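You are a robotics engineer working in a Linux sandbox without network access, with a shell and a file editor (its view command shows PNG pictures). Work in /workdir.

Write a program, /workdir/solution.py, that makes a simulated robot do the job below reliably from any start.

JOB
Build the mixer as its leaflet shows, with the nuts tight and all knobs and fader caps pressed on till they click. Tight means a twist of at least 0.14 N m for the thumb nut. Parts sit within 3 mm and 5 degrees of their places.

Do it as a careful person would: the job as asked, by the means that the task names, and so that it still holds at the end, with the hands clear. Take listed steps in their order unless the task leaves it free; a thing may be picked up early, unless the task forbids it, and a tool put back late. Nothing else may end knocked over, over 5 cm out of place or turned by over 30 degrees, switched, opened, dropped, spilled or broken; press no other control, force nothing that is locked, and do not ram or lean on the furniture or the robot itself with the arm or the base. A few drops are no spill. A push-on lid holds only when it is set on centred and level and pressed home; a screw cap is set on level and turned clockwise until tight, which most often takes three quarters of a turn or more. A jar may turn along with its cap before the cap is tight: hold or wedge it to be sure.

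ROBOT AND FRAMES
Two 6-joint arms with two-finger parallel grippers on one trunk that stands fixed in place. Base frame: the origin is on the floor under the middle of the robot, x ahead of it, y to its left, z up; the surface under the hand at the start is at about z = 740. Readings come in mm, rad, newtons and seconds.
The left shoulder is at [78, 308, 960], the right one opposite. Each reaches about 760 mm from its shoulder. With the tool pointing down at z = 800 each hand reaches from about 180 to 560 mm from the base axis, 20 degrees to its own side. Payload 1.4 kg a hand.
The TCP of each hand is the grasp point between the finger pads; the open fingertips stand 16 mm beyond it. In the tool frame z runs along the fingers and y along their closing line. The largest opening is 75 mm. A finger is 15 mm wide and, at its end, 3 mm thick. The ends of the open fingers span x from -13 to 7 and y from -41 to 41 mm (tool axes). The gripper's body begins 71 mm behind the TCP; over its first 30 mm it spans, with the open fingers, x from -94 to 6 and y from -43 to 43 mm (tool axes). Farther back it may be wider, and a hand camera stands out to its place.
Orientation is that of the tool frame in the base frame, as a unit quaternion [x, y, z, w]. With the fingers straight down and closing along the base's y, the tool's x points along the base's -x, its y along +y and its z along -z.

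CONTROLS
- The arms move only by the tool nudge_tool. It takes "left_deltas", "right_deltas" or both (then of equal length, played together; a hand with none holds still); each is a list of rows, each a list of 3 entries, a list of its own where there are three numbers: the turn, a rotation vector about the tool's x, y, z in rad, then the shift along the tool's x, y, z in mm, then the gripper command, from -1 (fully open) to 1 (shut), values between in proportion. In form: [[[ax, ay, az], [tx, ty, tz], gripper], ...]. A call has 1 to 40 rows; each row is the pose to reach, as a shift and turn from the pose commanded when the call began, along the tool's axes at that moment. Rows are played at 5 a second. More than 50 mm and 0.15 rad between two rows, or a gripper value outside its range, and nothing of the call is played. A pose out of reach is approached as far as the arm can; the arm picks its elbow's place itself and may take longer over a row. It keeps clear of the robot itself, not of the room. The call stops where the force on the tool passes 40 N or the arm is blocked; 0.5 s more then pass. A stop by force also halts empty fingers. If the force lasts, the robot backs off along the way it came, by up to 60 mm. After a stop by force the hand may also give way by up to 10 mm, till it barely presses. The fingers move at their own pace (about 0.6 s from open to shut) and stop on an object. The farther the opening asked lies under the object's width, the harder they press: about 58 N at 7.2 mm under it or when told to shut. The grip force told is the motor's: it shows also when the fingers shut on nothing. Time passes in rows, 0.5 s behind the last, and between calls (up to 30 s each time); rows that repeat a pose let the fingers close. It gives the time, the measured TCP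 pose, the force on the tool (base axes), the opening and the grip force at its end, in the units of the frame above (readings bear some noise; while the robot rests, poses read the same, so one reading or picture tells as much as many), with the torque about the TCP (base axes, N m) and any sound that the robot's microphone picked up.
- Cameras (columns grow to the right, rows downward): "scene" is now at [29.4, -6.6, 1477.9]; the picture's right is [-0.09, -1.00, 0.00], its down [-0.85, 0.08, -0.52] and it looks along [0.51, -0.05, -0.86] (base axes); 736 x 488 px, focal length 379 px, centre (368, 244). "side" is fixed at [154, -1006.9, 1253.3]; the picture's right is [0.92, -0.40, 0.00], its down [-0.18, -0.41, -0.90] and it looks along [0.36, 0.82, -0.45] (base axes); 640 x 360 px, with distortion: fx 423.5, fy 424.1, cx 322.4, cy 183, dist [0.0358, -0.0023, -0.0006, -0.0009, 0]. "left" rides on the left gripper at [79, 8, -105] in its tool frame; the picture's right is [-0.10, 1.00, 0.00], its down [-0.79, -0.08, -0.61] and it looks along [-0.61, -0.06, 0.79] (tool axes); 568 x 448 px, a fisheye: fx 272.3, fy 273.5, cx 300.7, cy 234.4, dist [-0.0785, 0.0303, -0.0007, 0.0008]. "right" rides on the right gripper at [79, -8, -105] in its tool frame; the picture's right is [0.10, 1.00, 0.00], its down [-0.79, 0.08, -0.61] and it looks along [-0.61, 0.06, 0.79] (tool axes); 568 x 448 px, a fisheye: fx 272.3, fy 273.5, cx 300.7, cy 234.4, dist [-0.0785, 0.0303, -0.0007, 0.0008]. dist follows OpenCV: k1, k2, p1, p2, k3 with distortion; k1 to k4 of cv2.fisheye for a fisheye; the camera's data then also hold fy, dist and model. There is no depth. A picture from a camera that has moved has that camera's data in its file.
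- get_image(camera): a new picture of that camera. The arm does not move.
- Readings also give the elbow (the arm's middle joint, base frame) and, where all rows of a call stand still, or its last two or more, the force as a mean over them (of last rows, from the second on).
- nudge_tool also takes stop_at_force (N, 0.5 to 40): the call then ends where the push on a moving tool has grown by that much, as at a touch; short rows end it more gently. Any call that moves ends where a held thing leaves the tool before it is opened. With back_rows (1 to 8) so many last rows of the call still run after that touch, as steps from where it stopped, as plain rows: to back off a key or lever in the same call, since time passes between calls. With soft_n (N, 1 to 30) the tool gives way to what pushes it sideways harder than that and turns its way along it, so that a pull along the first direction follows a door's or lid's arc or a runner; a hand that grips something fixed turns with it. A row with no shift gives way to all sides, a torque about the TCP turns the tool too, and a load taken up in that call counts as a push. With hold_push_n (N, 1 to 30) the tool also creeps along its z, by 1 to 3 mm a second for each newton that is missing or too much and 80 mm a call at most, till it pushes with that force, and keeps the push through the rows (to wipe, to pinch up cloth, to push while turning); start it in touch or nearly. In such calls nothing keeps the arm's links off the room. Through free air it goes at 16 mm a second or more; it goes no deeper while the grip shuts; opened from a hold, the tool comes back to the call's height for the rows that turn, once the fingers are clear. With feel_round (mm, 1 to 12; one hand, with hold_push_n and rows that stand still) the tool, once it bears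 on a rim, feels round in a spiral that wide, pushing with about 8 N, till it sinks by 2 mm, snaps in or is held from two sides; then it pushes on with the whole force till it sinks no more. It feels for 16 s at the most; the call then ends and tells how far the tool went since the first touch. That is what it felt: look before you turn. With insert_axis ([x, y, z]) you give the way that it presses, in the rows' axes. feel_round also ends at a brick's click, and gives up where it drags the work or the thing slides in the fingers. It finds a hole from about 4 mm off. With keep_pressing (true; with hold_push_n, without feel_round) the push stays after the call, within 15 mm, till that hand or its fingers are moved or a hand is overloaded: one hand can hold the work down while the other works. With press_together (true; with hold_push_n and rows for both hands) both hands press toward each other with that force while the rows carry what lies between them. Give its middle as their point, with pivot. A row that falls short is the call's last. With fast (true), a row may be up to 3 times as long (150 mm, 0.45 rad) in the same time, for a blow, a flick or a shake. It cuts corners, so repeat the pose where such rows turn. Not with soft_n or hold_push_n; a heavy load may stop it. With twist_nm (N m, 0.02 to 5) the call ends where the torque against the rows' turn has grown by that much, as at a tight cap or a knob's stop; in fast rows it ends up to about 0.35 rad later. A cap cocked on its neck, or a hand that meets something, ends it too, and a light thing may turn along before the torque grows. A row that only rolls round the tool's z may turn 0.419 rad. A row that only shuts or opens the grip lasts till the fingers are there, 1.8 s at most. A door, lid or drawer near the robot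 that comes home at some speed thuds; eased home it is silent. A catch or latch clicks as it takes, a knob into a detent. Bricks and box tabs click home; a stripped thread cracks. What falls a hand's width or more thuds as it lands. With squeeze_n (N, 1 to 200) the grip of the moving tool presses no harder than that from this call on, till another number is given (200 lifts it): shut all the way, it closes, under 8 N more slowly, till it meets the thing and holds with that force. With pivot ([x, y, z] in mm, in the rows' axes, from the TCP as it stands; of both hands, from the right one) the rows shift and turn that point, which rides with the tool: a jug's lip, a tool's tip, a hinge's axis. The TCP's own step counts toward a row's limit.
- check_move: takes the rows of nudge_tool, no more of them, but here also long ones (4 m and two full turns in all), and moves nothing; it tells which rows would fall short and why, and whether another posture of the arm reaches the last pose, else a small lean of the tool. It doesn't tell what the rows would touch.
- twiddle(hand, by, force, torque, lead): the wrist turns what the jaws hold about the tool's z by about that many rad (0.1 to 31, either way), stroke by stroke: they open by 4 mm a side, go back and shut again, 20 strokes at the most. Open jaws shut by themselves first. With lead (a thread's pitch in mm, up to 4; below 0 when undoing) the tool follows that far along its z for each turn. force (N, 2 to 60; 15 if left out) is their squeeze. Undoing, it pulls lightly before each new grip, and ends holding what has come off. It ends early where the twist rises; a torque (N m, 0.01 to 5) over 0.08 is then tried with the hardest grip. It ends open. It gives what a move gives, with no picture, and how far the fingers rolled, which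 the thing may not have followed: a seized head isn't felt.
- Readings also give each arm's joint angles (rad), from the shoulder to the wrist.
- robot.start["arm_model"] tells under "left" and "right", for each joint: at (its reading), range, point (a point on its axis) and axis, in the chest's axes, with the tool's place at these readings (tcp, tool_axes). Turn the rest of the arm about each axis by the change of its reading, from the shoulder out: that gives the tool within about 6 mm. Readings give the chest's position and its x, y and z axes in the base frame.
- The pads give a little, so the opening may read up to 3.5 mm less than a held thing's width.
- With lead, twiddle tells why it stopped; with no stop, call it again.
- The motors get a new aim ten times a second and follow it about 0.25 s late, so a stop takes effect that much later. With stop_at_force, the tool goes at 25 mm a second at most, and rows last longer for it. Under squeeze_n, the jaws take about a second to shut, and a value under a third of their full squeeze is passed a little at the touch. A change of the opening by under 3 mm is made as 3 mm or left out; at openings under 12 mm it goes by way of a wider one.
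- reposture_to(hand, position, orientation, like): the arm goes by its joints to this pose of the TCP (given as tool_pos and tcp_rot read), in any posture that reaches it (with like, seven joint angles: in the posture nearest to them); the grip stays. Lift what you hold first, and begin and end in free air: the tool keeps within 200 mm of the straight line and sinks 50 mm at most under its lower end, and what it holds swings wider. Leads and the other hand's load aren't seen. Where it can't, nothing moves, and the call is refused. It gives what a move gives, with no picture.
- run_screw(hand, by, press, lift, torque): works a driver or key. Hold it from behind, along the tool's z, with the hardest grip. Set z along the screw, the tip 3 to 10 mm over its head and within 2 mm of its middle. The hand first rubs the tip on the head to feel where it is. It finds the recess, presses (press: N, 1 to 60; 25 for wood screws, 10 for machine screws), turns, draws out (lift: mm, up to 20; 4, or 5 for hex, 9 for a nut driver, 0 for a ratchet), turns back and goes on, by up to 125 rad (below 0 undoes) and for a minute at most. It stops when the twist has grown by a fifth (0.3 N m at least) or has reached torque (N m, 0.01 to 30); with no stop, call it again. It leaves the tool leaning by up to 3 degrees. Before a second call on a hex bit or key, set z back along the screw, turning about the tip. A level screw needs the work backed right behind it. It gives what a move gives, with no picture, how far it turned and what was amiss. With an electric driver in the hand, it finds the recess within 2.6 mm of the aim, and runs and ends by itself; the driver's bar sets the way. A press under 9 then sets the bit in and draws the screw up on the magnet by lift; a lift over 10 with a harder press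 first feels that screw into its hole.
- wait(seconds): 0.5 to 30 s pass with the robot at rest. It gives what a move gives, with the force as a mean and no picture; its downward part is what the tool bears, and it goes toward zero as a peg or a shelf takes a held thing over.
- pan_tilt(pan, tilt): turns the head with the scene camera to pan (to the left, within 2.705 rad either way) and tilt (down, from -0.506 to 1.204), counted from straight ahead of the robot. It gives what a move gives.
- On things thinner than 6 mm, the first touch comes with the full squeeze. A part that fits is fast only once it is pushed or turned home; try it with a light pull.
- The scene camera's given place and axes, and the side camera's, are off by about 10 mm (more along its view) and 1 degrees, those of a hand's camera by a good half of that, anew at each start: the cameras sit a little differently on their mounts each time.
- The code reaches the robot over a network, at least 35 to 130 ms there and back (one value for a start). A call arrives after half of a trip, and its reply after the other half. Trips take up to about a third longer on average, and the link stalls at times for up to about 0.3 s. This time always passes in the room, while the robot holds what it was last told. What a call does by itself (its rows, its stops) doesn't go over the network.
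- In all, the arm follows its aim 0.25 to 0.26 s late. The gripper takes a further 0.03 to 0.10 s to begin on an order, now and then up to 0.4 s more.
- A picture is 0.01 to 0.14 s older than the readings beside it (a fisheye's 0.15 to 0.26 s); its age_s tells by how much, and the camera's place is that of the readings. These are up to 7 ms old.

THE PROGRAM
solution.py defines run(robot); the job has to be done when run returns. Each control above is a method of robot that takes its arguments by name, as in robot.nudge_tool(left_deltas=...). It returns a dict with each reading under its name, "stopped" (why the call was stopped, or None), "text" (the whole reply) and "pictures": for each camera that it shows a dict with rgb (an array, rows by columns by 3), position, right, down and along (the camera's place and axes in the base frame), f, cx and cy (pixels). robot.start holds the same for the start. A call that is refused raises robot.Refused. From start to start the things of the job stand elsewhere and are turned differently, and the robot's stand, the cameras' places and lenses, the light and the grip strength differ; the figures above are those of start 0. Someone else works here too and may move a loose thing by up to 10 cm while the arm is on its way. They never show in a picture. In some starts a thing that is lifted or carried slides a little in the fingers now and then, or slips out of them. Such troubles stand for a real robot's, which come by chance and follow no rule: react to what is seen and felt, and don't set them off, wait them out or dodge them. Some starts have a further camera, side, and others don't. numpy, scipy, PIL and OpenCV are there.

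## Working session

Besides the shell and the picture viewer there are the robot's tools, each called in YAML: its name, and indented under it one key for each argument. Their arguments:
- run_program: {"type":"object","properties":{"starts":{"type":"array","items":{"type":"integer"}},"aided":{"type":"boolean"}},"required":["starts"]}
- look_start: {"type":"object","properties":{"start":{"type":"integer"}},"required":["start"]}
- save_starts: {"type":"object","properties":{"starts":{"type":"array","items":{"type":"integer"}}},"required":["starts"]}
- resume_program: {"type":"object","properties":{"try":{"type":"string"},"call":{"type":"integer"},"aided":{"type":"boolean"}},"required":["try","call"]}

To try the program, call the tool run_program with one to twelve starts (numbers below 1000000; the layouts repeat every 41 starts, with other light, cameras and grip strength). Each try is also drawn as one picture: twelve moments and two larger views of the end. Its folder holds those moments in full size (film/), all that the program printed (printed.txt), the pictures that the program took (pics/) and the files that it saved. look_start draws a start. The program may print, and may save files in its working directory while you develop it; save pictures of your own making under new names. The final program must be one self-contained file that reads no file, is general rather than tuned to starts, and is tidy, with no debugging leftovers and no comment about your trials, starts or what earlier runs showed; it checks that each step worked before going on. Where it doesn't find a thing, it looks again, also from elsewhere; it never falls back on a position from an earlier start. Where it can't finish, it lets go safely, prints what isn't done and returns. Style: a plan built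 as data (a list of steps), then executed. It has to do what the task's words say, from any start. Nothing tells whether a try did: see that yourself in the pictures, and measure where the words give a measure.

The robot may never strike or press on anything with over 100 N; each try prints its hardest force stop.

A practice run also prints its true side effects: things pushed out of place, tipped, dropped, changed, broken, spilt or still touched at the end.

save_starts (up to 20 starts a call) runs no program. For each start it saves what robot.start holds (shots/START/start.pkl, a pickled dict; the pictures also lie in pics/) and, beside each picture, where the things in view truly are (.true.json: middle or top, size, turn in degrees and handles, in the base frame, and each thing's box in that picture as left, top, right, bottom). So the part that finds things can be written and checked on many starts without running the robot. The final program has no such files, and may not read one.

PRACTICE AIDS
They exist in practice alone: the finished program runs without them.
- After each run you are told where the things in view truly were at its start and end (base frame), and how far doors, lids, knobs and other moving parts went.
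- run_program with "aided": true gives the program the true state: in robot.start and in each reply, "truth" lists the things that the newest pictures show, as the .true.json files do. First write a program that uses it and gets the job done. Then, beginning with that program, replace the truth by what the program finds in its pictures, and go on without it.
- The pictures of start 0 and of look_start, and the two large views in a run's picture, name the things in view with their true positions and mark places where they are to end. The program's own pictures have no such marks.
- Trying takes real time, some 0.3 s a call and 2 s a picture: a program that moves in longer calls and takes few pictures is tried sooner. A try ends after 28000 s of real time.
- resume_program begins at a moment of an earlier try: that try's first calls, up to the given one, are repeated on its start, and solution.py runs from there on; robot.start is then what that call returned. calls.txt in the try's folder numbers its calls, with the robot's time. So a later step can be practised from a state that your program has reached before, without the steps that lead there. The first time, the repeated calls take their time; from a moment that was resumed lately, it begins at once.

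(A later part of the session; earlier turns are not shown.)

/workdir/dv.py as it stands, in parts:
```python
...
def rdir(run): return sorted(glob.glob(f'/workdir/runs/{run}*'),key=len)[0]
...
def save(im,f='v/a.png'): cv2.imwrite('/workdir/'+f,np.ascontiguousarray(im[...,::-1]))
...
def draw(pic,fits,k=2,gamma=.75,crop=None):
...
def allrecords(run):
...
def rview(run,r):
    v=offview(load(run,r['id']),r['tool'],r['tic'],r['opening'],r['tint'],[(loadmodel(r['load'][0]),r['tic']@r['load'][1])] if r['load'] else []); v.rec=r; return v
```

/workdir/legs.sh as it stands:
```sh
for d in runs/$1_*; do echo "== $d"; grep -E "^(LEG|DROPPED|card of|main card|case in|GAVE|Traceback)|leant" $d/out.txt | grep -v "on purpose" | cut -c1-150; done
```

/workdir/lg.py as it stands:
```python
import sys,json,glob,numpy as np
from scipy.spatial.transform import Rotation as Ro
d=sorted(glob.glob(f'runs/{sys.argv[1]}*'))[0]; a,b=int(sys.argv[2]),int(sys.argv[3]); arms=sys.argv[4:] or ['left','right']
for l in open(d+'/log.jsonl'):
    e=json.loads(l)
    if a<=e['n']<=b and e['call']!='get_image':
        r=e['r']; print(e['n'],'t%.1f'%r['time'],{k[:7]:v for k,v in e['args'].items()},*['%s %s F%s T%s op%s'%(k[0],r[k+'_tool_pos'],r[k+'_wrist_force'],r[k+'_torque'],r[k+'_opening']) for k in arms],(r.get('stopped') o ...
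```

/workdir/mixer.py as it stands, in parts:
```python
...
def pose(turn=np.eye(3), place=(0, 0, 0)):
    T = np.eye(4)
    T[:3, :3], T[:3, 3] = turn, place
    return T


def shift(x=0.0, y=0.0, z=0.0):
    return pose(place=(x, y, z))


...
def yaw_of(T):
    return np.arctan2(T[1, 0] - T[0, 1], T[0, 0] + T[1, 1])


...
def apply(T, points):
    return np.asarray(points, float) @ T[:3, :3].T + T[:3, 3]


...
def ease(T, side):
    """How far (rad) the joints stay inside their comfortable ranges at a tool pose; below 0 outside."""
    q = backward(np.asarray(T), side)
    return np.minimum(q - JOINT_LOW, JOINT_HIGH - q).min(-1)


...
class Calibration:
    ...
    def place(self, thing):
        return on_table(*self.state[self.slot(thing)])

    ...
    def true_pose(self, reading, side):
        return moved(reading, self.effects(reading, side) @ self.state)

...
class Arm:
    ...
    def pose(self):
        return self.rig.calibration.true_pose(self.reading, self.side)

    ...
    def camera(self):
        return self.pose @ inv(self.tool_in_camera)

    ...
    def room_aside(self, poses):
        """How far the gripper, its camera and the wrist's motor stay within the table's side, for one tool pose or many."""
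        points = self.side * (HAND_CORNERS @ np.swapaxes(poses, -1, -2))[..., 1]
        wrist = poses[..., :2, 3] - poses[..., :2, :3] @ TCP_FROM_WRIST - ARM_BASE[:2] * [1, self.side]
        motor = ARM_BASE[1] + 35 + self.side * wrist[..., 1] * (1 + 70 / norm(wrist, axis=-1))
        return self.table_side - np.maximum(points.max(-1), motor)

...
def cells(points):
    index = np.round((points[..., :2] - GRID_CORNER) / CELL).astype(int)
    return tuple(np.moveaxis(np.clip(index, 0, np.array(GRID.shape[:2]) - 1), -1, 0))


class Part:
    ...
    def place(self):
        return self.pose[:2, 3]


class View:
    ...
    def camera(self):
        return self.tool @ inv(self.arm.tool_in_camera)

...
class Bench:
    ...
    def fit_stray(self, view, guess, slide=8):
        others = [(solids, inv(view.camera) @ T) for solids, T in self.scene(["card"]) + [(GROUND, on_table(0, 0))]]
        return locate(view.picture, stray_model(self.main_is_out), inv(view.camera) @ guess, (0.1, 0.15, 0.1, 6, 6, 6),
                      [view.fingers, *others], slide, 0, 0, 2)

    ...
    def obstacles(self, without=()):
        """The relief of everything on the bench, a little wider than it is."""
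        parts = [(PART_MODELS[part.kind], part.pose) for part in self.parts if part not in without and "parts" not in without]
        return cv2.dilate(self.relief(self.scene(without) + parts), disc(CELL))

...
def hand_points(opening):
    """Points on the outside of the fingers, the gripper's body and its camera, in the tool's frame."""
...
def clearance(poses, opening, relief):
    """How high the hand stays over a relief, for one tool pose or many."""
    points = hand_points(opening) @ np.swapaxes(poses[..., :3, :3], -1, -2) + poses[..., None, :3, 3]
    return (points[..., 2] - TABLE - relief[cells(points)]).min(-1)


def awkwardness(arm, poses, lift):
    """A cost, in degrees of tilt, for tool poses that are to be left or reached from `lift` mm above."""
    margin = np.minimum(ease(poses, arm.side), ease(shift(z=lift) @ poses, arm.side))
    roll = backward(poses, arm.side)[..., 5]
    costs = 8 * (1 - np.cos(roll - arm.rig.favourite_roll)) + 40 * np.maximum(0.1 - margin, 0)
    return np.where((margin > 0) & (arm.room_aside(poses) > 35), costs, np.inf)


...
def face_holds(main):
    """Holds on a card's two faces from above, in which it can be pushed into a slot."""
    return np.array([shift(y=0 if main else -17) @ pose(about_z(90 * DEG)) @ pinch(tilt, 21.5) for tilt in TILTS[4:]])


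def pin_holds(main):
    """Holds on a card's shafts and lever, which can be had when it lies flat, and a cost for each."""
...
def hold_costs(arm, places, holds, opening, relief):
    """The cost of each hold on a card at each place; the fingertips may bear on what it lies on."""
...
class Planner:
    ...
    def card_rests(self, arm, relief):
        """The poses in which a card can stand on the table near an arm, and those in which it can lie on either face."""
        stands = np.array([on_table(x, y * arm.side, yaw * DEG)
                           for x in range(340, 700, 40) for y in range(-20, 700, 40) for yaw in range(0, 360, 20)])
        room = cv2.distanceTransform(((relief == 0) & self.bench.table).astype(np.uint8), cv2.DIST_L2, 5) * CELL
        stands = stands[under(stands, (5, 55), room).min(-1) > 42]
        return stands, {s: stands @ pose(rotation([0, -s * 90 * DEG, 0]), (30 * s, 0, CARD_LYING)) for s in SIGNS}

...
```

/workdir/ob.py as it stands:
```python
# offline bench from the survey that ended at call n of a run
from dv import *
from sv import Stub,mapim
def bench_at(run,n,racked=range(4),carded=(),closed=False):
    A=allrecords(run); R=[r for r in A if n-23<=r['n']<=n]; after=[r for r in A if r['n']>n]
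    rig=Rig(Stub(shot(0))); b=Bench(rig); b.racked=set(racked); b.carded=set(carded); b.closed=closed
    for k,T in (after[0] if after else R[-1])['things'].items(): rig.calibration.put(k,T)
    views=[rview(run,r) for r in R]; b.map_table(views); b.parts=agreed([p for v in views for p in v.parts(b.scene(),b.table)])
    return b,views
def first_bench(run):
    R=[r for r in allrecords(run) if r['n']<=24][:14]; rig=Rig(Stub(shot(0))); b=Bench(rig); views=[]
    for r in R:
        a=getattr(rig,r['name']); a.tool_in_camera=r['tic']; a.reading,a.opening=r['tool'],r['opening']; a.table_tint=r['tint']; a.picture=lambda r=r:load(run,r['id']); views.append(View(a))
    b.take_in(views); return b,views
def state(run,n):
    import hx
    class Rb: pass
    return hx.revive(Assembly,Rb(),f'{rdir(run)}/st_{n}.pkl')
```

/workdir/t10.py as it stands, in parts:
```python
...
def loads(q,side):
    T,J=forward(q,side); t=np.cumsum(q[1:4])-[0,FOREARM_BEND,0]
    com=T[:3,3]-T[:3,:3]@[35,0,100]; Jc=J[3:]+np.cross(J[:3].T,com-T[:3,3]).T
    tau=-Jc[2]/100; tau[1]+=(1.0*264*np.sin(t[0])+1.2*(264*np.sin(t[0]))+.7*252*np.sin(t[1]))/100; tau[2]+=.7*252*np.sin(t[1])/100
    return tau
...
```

```bash
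cd /workdir && sh legs.sh 048
```

```text
== runs/048_start49
case in front of the robot: the red part is not where it was
DROPPED 0 #176 [512. 441. 847.]
LEG #202 [530.7 498.2 747.5] ypr[-91.4   0.7 -88.7] left y52 dir [-0.98  0.17 -0.  ] tilt11 -> [380. 580. 746.] ypr[ -0.   0. -90.]
card of channel 1: the card is not where it was
LEG #227 [529.9 498.7 746.6] ypr[-91.    1.  -86.8] left y14 dir [-1.  0. -0.] tilt3 -> [380. 580. 746.] ypr[ 80.   0. -90.]
card of channel 1: the card is out of reach
LEG #252 [530.5 498.1 745.9] ypr[-91.4   1.  -88.1] left y52 dir [-0.98  0.17 -0.  ] tilt11 -> [380. 580. 746.] ypr[ 20.   0. -90.]
card of channel 1: the card is not where it was
LEG #277 [528.9 498.9 747.1] ypr[-91.    0.6 -89.1] left y14 dir [-0.98  0.17 -0.  ] tilt11 -> [380. 500. 746.] ypr[-40.   0. -90.]
LEG #297 [380. 500. 746.] ypr[-40.   0. -90.] left y-38 dir [-0.79  0.   -0.62] tilt38 -> [420. 580. 770.] ypr[-80.   0.   0.]
LEG #319 [420. 580. 770.] ypr[-80.   0.   0.] left y-18 dir [ 0.    0.28 -0.96] tilt16 -> False
DROPPED 1 #354 [512. 403. 848.]
LEG #380 [530.1 379.4 786.5] ypr[-89.7   0.7  44.4] left y14 dir [ 0.72  0.   -0.69] tilt2 -> [540. 220. 770.] ypr[-80.   0.   0.]
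LEG #408 [540. 220. 770.] ypr[-80.   0.   0.] left y-18 dir [ 0.    0.28 -0.96] tilt16 -> False
DROPPED 2 #445 [507. 254. 867.]
LEG #468 [535.8 257.3 771.5] ypr[-90.7   0.2   1.7] left y-18 dir [ 0.    0.28 -0.96] tilt16 -> False
DROPPED 3 #503 [497.  96. 872.]
LEG #526 [533.1  98.  805.1] ypr[-89.  -26.6  -1.5] left y-0 dir [ 0.    0.64 -0.77] tilt13 -> False
== runs/048_start50
DROPPED 0 #166 [472. 446. 847.]
LEG #192 [485.9 497.1 751.2] ypr[-81.4  -1.5 -86.9] left y14 dir [-1.  0. -0.] tilt3 -> [460. 220. 746.] ypr[-80.   0. -90.]
card of channel 1: the card is not where it was
LEG #223 [485.8 502.  746. ] ypr[-82.1   0.8 -87.9] left y14 dir [-1.  0. -0.] tilt2 -> [540. 180. 746.] ypr[ -0.   0. -90.]
card of channel 1: the card is not where it was
LEG #254 [485.6 501.5 747. ] ypr[-81.7   0.5 -88.2] left y-38 dir [-1.  0. -0.] tilt2 -> [460. 580. 746.] ypr[ 20.   0. -90.]
LEG #274 [460. 580. 746.] ypr[ 20.   0. -90.] left y14 dir [-0.66  0.   -0.75] tilt49 -> [500. 220. 770.] ypr[-100.    0.    0.]
card of channel 1: the card is not where it was
LEG #304 [461.7 579.1 748.1] ypr[ 20.    0.7 -89.9] left y14 dir [-0.66  0.   -0.75] tilt49 -> [500. 220. 770.] ypr[-100.    0.    0.]
card of channel 1: the card is not where it was
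GAVE UP card of channel 1
== runs/048_start51
DROPPED 0 #185 [613. 371. 844.]
LEG #211 [621.5 432.9 748.2] ypr[-74.3   0.4 -84.8] left y-38 dir [-0.73  0.13 -0.67] tilt38 -> [460. 540. 770.] ypr[-60.   0.   0.]
LEG #236 [460. 540. 770.] ypr[-60.   0.   0.] left y-18 dir [ 0.    0.28 -0.96] tilt16 -> False
DROPPED 1 #268 [623. 330. 847.]
LEG #294 [647.3 312.6 788.8] ypr[-76.5  -0.6  45.8] left y-38 dir [ 0.98  0.17 -0.  ] tilt45 -> [460. 500. 746.] ypr[-60.   0.  90.]
LEG #320 [460. 500. 746.] ypr[-60.   0.  90.] left y-38 dir [ 0.79  0.   -0.62] tilt38 -> [420. 500. 770.] ypr[-20.   0.   0.]
card of channel 2: the left hand met something
LEG #354 [458.5 498.7 747.5] ypr[-60.   -0.2  91.5] left y-38 dir [ 0.79  0.   -0.62] tilt39 -> [420. 500. 770.] ypr[20.  0.  0.]
card of channel 2: the left hand met something
LEG #391 [456.8 496.3 748. ] ypr[-60.2   0.1  90.9] left y-38 dir [ 0.79  0.   -0.62] tilt39 -> [420. 500. 770.] ypr[-20.   0.   0.]
card of channel 2: the left hand met something
LEG #430 [459.4 497.6 746.2] ypr[-60.4   0.3  92.3] left y-38 dir [ 0.79  0.   -0.62] tilt40 -> [460. 540. 770.] ypr[-0.  0.  0.]
card of channel 2: the left hand met something
GAVE UP card of channel 2
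== runs/048_start53
DROPPED 0 #170 [485. 314. 847.]
LEG #196 [497.1 353.8 758.4] ypr[-102.2    9.7  -86.8] left y14 dir [-1.  0. -0.] tilt10 -> [420. 460. 746.] ypr[ -0.   0. -90.]
LEG #217 [420. 460. 746.] ypr[ -0.   0. -90.] left y14 dir [-0.74  0.   -0.67] tilt42 -> [380. 460. 770.] ypr[-80.   0.   0.]
LEG #237 [380. 460. 770.] ypr[-80.   0.   0.] left y-18 dir [ 0.    0.28 -0.96] tilt16 -> False
DROPPED 1 #273 [490. 275. 845.]
LEG #299 [512.5 255.7 788.5] ypr[-81.4  -0.7  46.8] left y14 dir [ 0.72  0.   -0.69] tilt1 -> [460. 460. 770.] ypr[-0.  0.  0.]
LEG #319 [460. 460. 770.] ypr[-0.  0.  0.] left y-18 dir [ 0.    0.28 -0.96] tilt16 -> False
card of channel 2: the card is not where it was
card of channel 2: no hand can take the card where it lies
LEG #366 [427.4 459.3 747.3] ypr[  2.9   1.  -89.8] left y14 dir [-0.66  0.   -0.75] tilt49 -> [420. 460. 770.] ypr[-60.   0.   0.]
LEG #387 [420. 460. 770.] ypr[-60.   0.   0.] left y-18 dir [ 0.    0.28 -0.96] tilt16 -> False
DROPPED 2 #421 [427.   8. 867.]
card of channel 3: the missing card is not to be seen
card of channel 3: the missing card is not to be seen
card of channel 3: the missing card is not to be seen
card of channel 3: no hand can take the card where it lies
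GAVE UP card of channel 3
== runs/048_start54
case in front of the robot: the case stuck on its way
DROPPED 0 #276 [626. 301. 846.]
card of channel 1: no hand can take the card where it lies
card of channel 1: no hand can take the card where it lies
card of channel 1: no hand can take the card where it lies
card of channel 1: no hand can take the card where it lies
GAVE UP card of channel 1
== runs/048_start55
DROPPED 0 #134 [584. 343. 846.]
LEG #160 [606.1 344.5 774.4] ypr[-94.    0.6   1.8] left y-18 dir [ 0.    0.28 -0.96] tilt17 -> False
DROPPED 1 #196 [587. 297. 849.]
LEG #222 [608.5 296.9 775. ] ypr[-93.6   0.3   0.9] left y-18 dir [ 0.    0.28 -0.96] tilt16 -> False
DROPPED 2 #263 [448.   1. 867.]
card of channel 3: the missing card is not to be seen
card of channel 3: the missing card is not to be seen
LEG #330 [533.7  55.8 779.7] ypr[ -3.4 -43.5 -10.3] right y-38 dir [ 0.79  0.   -0.62] tilt70 -> [ 580. -180.  770.] ypr[-60.   0.   0.]
card of channel 3: the card is not where it was
card of channel 3: the missing card is not to be seen
GAVE UP card of channel 3
```

```bash
cd /workdir && grep -E "see card|hover|rest_card|grip #" runs/048_start50/out.txt | sed -n '1,60p' | grep -v "case" | tail -22 | cut -c1-140;  sed -n '/^LEG #320/,/^LEG #354/p' runs/048_start51/out.txt | grep -v "  see [crp][al][sca]" | cut -c1-200 | head -12; python3 lg.py 048_start51 326 338 left | cut -c1-200; sed -n '/^def card_model/,/^def rack_model/p' src/c_models.py
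```

```text
[157-161] hover L(op26.3) rack (-66.0,-20.3,44.9;90.0) 44 -> (499.4,380.7,740.3;-81.8)
    grip #163 9.2
    see card #194 [487.1 503.7 746.4] ypr[-81.7   0.9 -92.2]
[192-197] hover RAISED Trouble('the card is not where it was')
    see card #225 [487.  503.6 746.6] ypr[-81.6   0.7 -91.6]
[223-228] hover RAISED Trouble('the card is not where it was')
    see card #256 [486.8 504.5 747.8] ypr[-82.3   0.  -89.7]
    see card #259 [486.8 503.5 747.8] ypr[-82.1   0.8 -88.7]
[254-259] hover L(op15.2) card (12.5,-38.0,48.8;0.0) 25 -> (491.0,473.8,747.1;-82.8)
    grip #261 7.0
[262-274] rest_card L(op18.9) (488.2,590.3,746.0;20.0) -> 
    see card #276 [461.7 580.9 747.3] ypr[ 20.4   1.2 -89.3]
[274-278] hover RAISED Trouble('the card is not where it was')
    see card #306 [461.3 581.2 746.9] ypr[ 20.5   1.1 -89.3]
[304-308] hover RAISED Trouble('the card is not where it was')
LEG #320 [460. 500. 746.] ypr[-60.   0.  90.] left y-38 dir [ 0.79  0.   -0.62] tilt38 -> [420. 500. 770.] ypr[-20.   0.   0.]
    see card #322 [457.6 499.9 747.1] ypr[-60.    0.4  93.7]
    see card #326 [459.4 499.1 747.5] ypr[-60.    0.3  92.5]
[320-326] hover L(op15.2) card (-9.1,-38.0,58.6;0.0) 25 -> (444.5,525.1,748.8;-59.7)
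card of channel 2: the left hand met something
[328-332] free_hands -> 
SURVEY #354 case(425.3,-1.6,740.0;-90.1) rack(646.4,310.0,740.0;-76.3) plate(667.4,-348.9,740.0;-118.0) cap(416,-247) nut(430,220) cap(367,220) red(377,290) yellow(400,-191) nut(493,-215) red(502,-326
LEG #354 [458.5 498.7 747.5] ypr[-60.   -0.2  91.5] left y-38 dir [ 0.79  0.   -0.62] tilt39 -> [420. 500. 770.] ypr[20.  0.  0.]
327 t513.2 {'left_de': 5, 'stop_at': 20} l [429.7, 460.4, 754.7] F[6.1, 0.1, 9.3] T[-1.07, -0.37, 0.31] op15.2 
328 t514.2 {'left_de': 2, 'stop_at': 12} l [429.7, 460.4, 754.7] F[4.4, -0.3, 9.1] T[-0.98, -0.34, 0.27] op15.2 
329 t515.9 {'left_de': 5} l [429.0, 460.0, 757.5] F[3.0, 0.2, -1.9] T[0.05, -0.01, -0.01] op15.2 
330 t517.3 {'left_de': 3, 'squeeze': 200} l [429.7, 460.4, 758.8] F[-1.4, 0.2, 0.7] T[-0.01, 0.0, -0.02] op28.5 
331 t519.3 {'left_de': 7} l [428.5, 459.2, 862.4] F[0.7, 0.1, -1.2] T[0.01, -0.01, 0.01] op28.5 
332 t523.0 {'left_de': 15} l [326.9, 407.7, 947.2] F[2.8, 1.5, 1.0] T[0.04, 0.02, 0.01] op28.5 
333 t526.2 {'left_de': 13, 'right_d': 13} l [360.5, 387.6, 946.0] F[-3.1, -0.4, -0.8] T[-0.02, -0.02, 0.05] op0.0 
336 t528.6 {'left_de': 7, 'right_d': 7} l [476.6, 448.3, 944.0] F[-3.8, -1.8, -1.7] T[0.02, 0.0, -0.01] op0.0 
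def card_model(main, x=0.0, z=0.0):
    board = ((200, 75, 65), (125, 38, 25)) if main else ((70, 125, 75), (40, 58, 25))
    solids = [box(around(x, 1.26), (-72, 72), (z, z + 35.7), *board)]
    solids += [box(around(x, 2.4), (s * 72, s * 80), (z, z + 37.7), (62, 60, 60), (38, 35, 35)) for s in SIGNS]
    for y in shaft_rows(main):
        solids += [box(around(x, 5.85), around(y, 6.9), (z + 26.6, z + 39.5), (55, 90, 95), (40, 58, 52)),
                   cylinder(x, y, 2.5, (z + 39.5, z + 60), (170, 165, 160), (125, 115, 105), sides=10)]
    if not main:
        solids += [box(around(x, 4.7), around(FADER_ROW, 31.9), (z + 28.6, z + 39.7), ANY),
                   box(around(x, 1.2), around(FADER_ROW, 4), (z + 39.7, z + 55), ANY)]
    return solids


def stray_model(main):
    """A card that is in no slot shows its gold contacts, too."""
    return card_model(main) + [box(around(0, 1.3), (-28, 28), (0, 6), (190, 175, 80), (190, 175, 80))]


def rack_model():
```

```bash
cd /workdir && cat > t69.py <<'E'
from ob import *
import sys,re
def desc(T): return '%s ypr%s'%(apply(T,(0,0,30)).round(1),Rotation.from_matrix(T[:3,:3]).as_euler('ZXY',degrees=True).round(1))
ims=[]
for run,sv,upto in(('048_start49',202,206),('048_start50',192,200),('048_start50',223,231),('048_start50',304,312)):
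    w=state(run,'s%d'%sv); b=w.bench
    for r in [r for r in allrecords(run) if sv<r['n']<=upto]:
        v=rview(run,r); f=b.fit_stray(v,b.stray,20); print(run,r['n'],'%.2f'%f.quality,len(f.outline),desc(v.camera@f.pose)); b.stray=v.camera@f.pose
    ims.append(draw(v.picture,[f],1.5))
save(np.vstack([np.hstack(ims[:2]),np.hstack(ims[2:])]))
E
python3 t69.py
```

```text
048_start49 204 0.48 275 [532.7 501.2 747.9] ypr[-89.9   1.  -92.1]
048_start50 194 0.52 273 [487.1 503.7 746.4] ypr[-81.7   0.9 -92.2]
048_start50 197 0.52 289 [488.2 503.2 747. ] ypr[-81.8   0.8 -89.7]
048_start50 225 0.59 270 [487.  503.6 746.6] ypr[-81.6   0.7 -91.6]
048_start50 228 0.50 295 [487.  503.1 747.3] ypr[-81.7   0.8 -89.7]
048_start50 306 0.75 288 [461.3 581.2 746.9] ypr[ 20.5   1.1 -89.3]
048_start50 308 0.51 285 [462.8 580.6 746.8] ypr[ 19.5   1.  -88.8]
```

View /workdir/v/a.png

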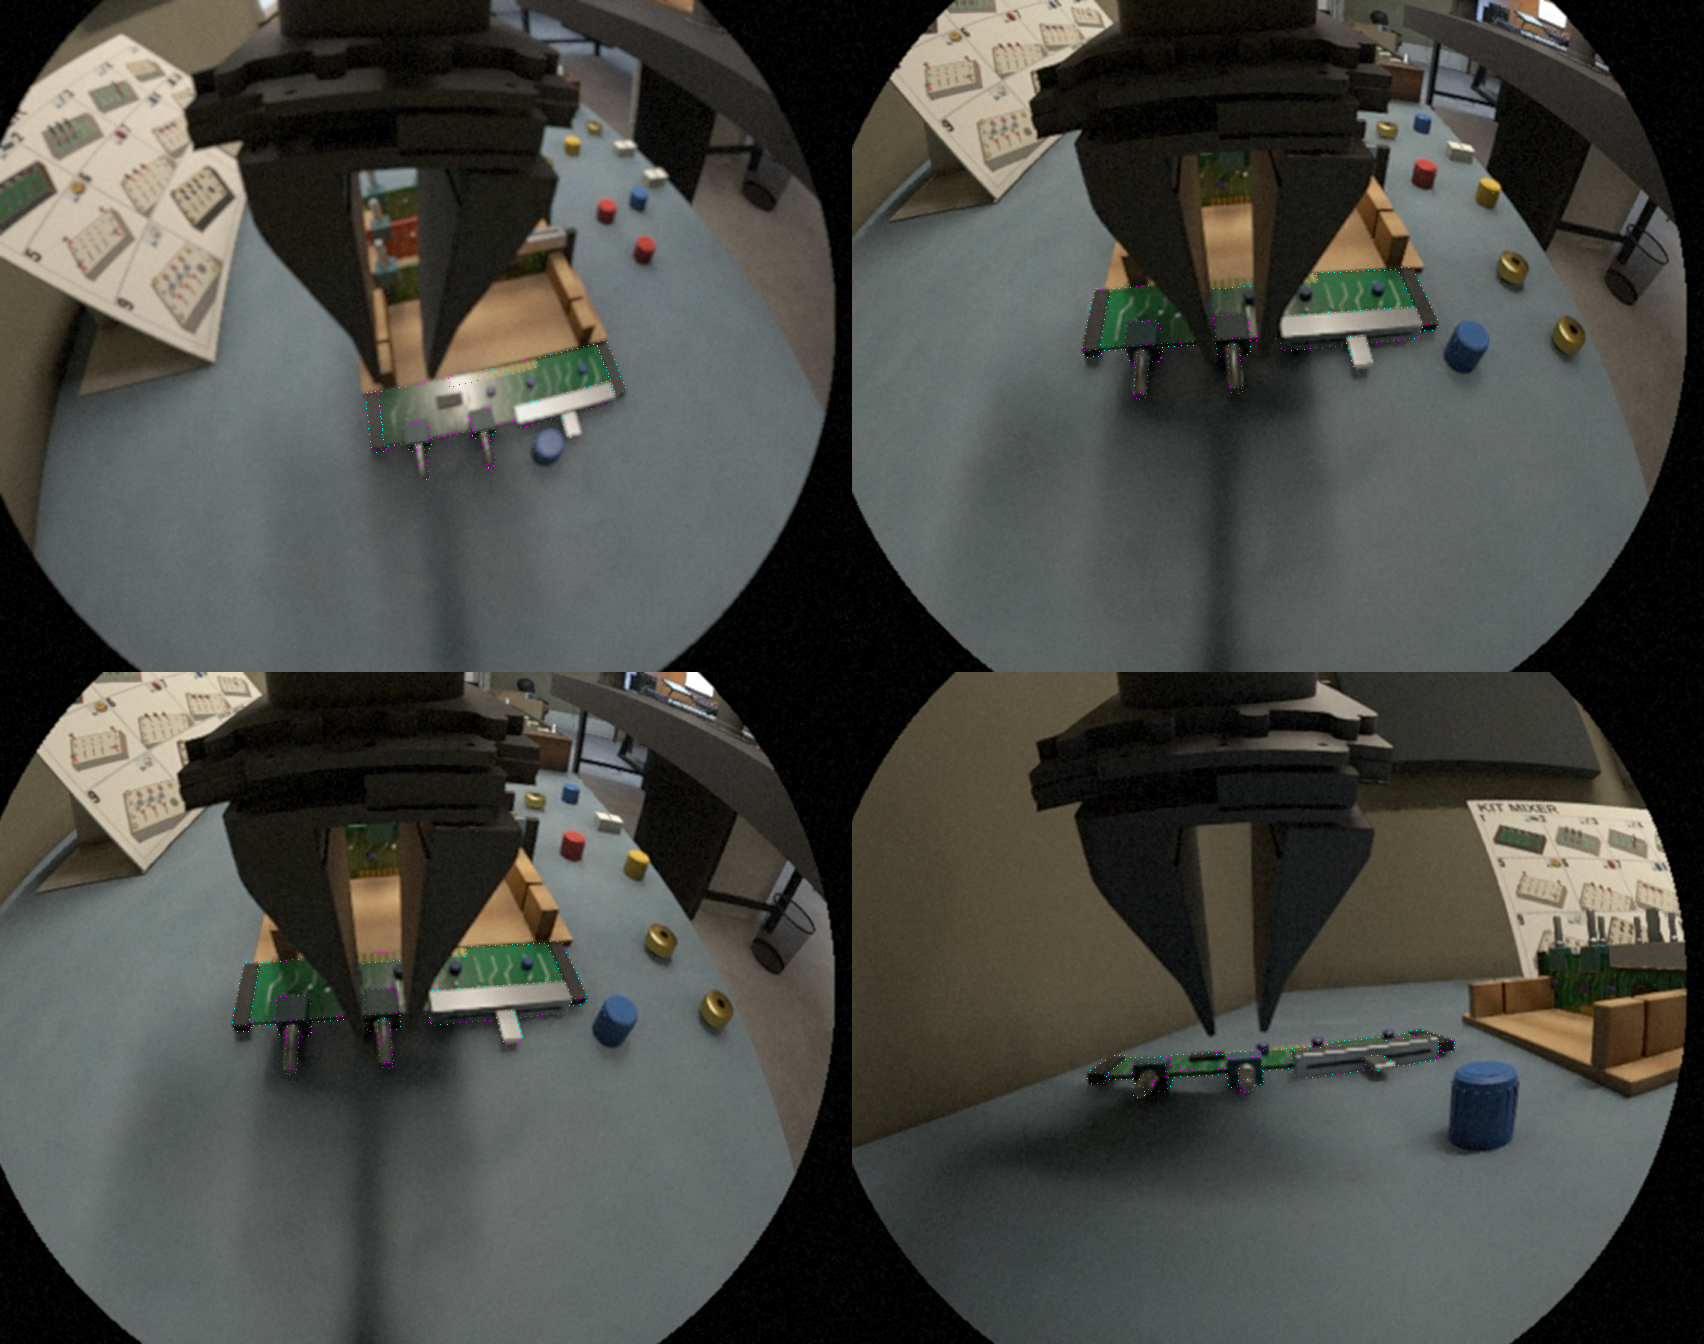

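```bash
cd /workdir && cat > t70.py <<'E'
from ob import *
run='048_start51'; w=state(run,'s354'); b=w.bench; L={json.loads(l)['n']:json.loads(l) for l in open(rdir(run)+'/log.jsonl')}
for n in (327,364,403,441):
  for m in range(n-6,n+4):
    if 'stop_at_force' in L[m]['args'] and L[m]['args']['stop_at_force']==12:
        r=L[m]['r']; T=w.rig.calibration.true_pose(pose(Rotation.from_quat(r['left_tcp_rot']).as_matrix(),r['left_tool_pos']),1)
        H=hand_points(15); P=apply(T,H); rel=b.obstacles(['card']); c=P[:,2]-TABLE-rel[cells(P)]
        print(m,T[:3,3].round(),r['left_wrist_force'],r['left_torque'],'cam',apply(T,(79,8,-105)).round(),[(H[k].round().tolist(),P[k].round().tolist(),round(c[k])) for k in np.argsort(c) if H[k][2]<-50][:3])
print([(p.kind,p.place.round().tolist()) for p in b.parts if p.place[1]>250])
w=state('048_start54','s302'); b=w.bench; print(w.rig.left.table_side,apply(b.stray,(0,0,30)),Rotation.from_matrix(b.stray[:3,:3]).as_euler('ZXY',degrees=True))
pins,e=pin_holds(False); T=b.stray@pins; a=w.rig.left; rel=b.obstacles(['card'])
print('ease',(np.minimum(ease(T,1),ease(shift(z=40)@T,1))>0).sum(),(ease(T,1)>0).sum(),'room',(a.room_aside(T)>35).sum(),'clear',(clearance(T,15,rel)>-2.5).sum(), 'ease&clear',((ease(T,1)>0)&(clearance(T,15,rel)>-2.5)).sum(), 'all but clear',np.isfinite(awkwardness(a,T,40)).sum())
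ok=np.isfinite(awkwardness(a,T,40)); print(np.sort(clearance(T[ok],15,rel))[::-1][:10])
E
python3 t70.py; ls runs/048_start5[345]/st_s*; python3 - <<'E'
import cv2,numpy as np,glob
ims=[]
for s in(53,54,55):
    fs=sorted(glob.glob(f'/workdir/runs/048_start{s}/film/*.png')); a=cv2.imread(fs[-1]); h,w=a.shape[:2]; ims.append(cv2.resize(a[int(.2*h):int(.68*h),int(.1*w):int(.62*w)],(560,345)))
cv2.imwrite('/workdir/v/a.png',np.hstack(ims))
E
```

```text
328 [440. 454. 763.] [4.4, -0.3, 9.1] [-0.98, -0.34, 0.27] cam [451. 450. 894.] [([-97.0, -46.0, -68.0], [460.0, 329.0, 750.0], 10), ([-97.0, -31.0, -68.0], [473.0, 337.0, 750.0], 10), ([-97.0, -15.0, -68.0], [486.0, 345.0, 751.0], 11)]
365 [441. 456. 762.] [4.4, -0.4, 8.7] [-0.99, -0.3, 0.25] cam [451. 453. 893.] [([-97.0, -46.0, -68.0], [460.0, 331.0, 750.0], 10), ([-97.0, -31.0, -68.0], [473.0, 338.0, 751.0], 11), ([-97.0, -15.0, -68.0], [486.0, 346.0, 751.0], 11)]
404 [441. 458. 761.] [-2.4, -0.7, 8.2] [-0.78, -0.36, 0.15] cam [451. 455. 893.] [([-97.0, -46.0, -68.0], [460.0, 333.0, 750.0], 10), ([-97.0, -31.0, -68.0], [473.0, 341.0, 750.0], 10), ([-97.0, -15.0, -68.0], [487.0, 348.0, 750.0], 10)]
439 [441. 457. 762.] [-1.7, -1.5, 10.2] [-0.99, -0.38, 0.1] cam [452. 453. 893.] [([-97.0, -46.0, -68.0], [459.0, 332.0, 750.0], 10), ([-97.0, -31.0, -68.0], [473.0, 339.0, 750.0], 10), ([-97.0, -15.0, -68.0], [486.0, 347.0, 750.0], 10)]
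runs/048_start53/st_s196.pkl
runs/048_start53/st_s24.pkl
runs/048_start53/st_s299.pkl
runs/048_start53/st_s344.pkl
runs/048_start53/st_s366.pkl
runs/048_start53/st_s444.pkl
runs/048_start53/st_s466.pkl
runs/048_start53/st_s488.pkl
runs/048_start53/st_s510.pkl
runs/048_start54/st_s24.pkl
runs/048_start54/st_s261.pkl
runs/048_start54/st_s302.pkl
runs/048_start54/st_s324.pkl
runs/048_start54/st_s346.pkl
runs/048_start54/st_s368.pkl
runs/048_start55/st_s160.pkl
runs/048_start55/st_s222.pkl
runs/048_start55/st_s24.pkl
runs/048_start55/st_s286.pkl
runs/048_start55/st_s308.pkl
runs/048_start55/st_s330.pkl
runs/048_start55/st_s355.pklTraceback (most recent call last):
  File "/workdir/t70.py", line 5, in <module>
    if 'stop_at_force' in L[m]['args'] and L[m]['args']['stop_at_force']==12:
                          ~^^^
KeyError: 444
```

View /workdir/v/a.png

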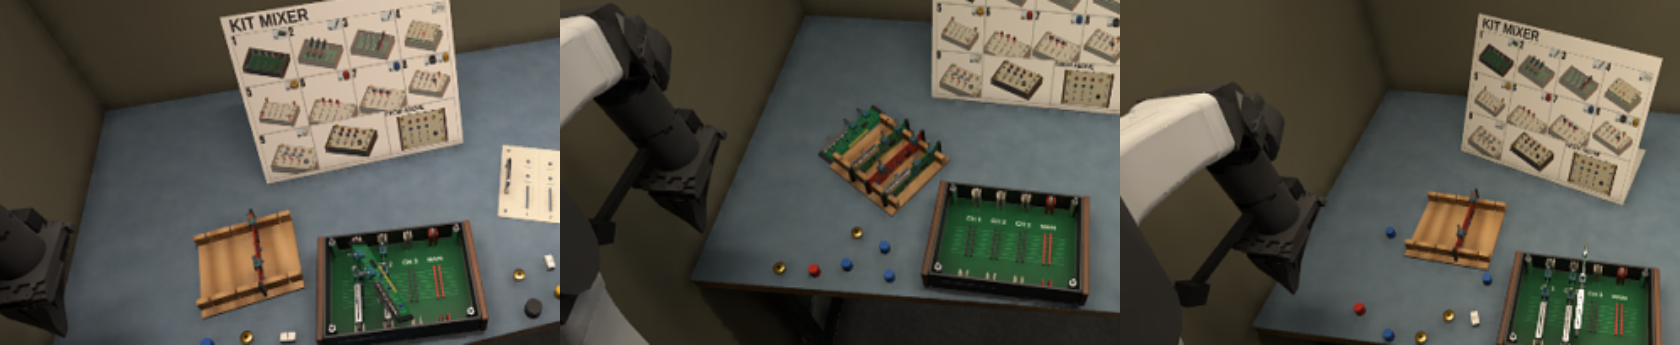

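```bash
cd /workdir && sed -i 's/for n in (327,364,403,441):/for n in ():/' t70.py && python3 t70.py
```

```text
[('red', [377.0, 290.0]), ('red', [511.0, 345.0]), ('blue', [512.0, 425.0]), ('blue', [529.0, 472.0]), ('nut', [369.0, 354.0])]
537.5 [675.2  329.24 747.07] [-123.13    0.5   -82.2 ]
ease 8 8 room 401 clear 264 ease&clear 5 all but clear 7
[  0.71   0.57  -0.5   -1.42  -6.68  -7.01 -11.  ]
```

```bash
cd /workdir && cat > t71.py <<'E'
from ob import *
import sys
w=state(sys.argv[1],sys.argv[2]); b=w.bench; P=w.planner; arm=w.rig.left; relief=b.obstacles(['card']); end=b.place('case')@shift(COLUMNS[len(b.carded)],0,CASE_FLOOR)
now, faces, (pins, effort) = b.stray, face_holds(b.main_is_out), pin_holds(b.main_is_out)
finish = awkwardness(arm, end @ faces, 65)
taking = hold_costs(arm, now[None], pins, PIN_OPENING, relief)[0]; steep, usable = pins[:, 2, 2] < -0.6, np.isfinite(taking)
print('usable',[(p[:3,3].round().tolist(),p[:3,2].round(2).tolist()) for p in pins[usable]])
stands,beds=P.card_rests(arm,relief); print(len(stands),sorted({tuple(s[:2,3].astype(int).tolist()) for s in stands}))
onward=(hold_costs(arm, stands, faces, 26, relief) + finish).min(1); print('stands ok',np.isfinite(onward).sum())
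standing = hold_costs(arm, stands, pins[steep], PIN_OPENING, relief) + onward[:, None]; print('steep holds that can stand',np.isfinite(standing.min(0)).sum(),steep.sum())
beds = beds[1 if now[2, 0] > 0 else -1]
onward = (hold_costs(arm, beds, pins[steep], PIN_OPENING, relief) + standing.min(0)).min(1); print('beds onward',[(x[:2,3].round().tolist(),round(yaw_of(x)/DEG)) for x in beds[np.isfinite(onward)]])
l=hold_costs(arm, beds, pins[usable], PIN_OPENING, relief).min(1); print('beds in',np.isfinite(l).sum())
E
python3 t71.py 048_start54 s302 | cut -c1-1500
```

```text
usable [([9.0, -46.0, 48.0], [-0.74, 0.62, 0.26]), ([11.0, -44.0, 51.0], [-0.87, 0.5, -0.0]), ([11.0, -44.0, 48.0], [-0.84, 0.48, 0.26]), ([12.0, -42.0, 48.0], [-0.91, 0.33, 0.26])]
204 [(460, 380), (460, 420), (460, 460), (500, 380), (500, 420), (500, 460), (540, 380), (540, 420), (540, 460), (580, -20), (580, 20), (580, 420), (580, 460), (620, -20), (620, 20), (620, 420), (620, 460), (660, -20), (660, 20), (660, 60), (660, 380), (660, 420), (660, 460)]
stands ok 50
steep holds that can stand 130 216
beds onward [([490.0, 380.0], 0), ([488.0, 390.0], 20), ([483.0, 399.0], 40), ([483.0, 361.0], -40), ([488.0, 370.0], -20), ([490.0, 420.0], 0), ([488.0, 430.0], 20), ([483.0, 439.0], 40), ([475.0, 446.0], 60), ([488.0, 410.0], -20), ([475.0, 486.0], 60), ([465.0, 490.0], 80), ([455.0, 490.0], 100), ([445.0, 486.0], 120), ([530.0, 380.0], 0), ([523.0, 361.0], -40), ([528.0, 370.0], -20), ([530.0, 420.0], 0), ([528.0, 430.0], 20), ([523.0, 439.0], 40), ([515.0, 446.0], 60), ([505.0, 450.0], 80), ([495.0, 450.0], 100), ([528.0, 410.0], -20), ([515.0, 486.0], 60), ([505.0, 490.0], 80), ([495.0, 490.0], 100), ([485.0, 486.0], 120), ([563.0, 361.0], -40), ([545.0, 450.0], 80), ([568.0, 410.0], -20), ([555.0, 486.0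], 60), ([545.0, 490.0], 80), ([535.0, 490.0], 100), ([595.0, 446.0], 60), ([595.0, 486.0], 60), ([585.0, 490.0], 80), ([650.0, -20.0], 0), ([643.0, -39.0], -40), ([648.0, -30.0], -20), ([635.0, -6.0], -60), ([643.0, 1.0], -40), ([643.0, 439.0], 40), ([635.0, 446.0], 60), ([635.0, 486.0], 60), ([625.0, 490.0], 80), ([683.0, -39.0], -40), ([688.0, -30.0], -20), ([690.0, 20.0], 0), ([683.0, 1.0], -40), ([688.0, 10.0], -20), ([675.0, 34.0], -60), ([683.0, 41.0], -40), ([683.0, 399.0], 40), ([675.0, 406.0], 60), ([690.0, 420.0], 0), ([688.0, 430.0], 20), ([683.0, 439.0], 40), ([675.0, 486.0], 60)]
beds in 9
```

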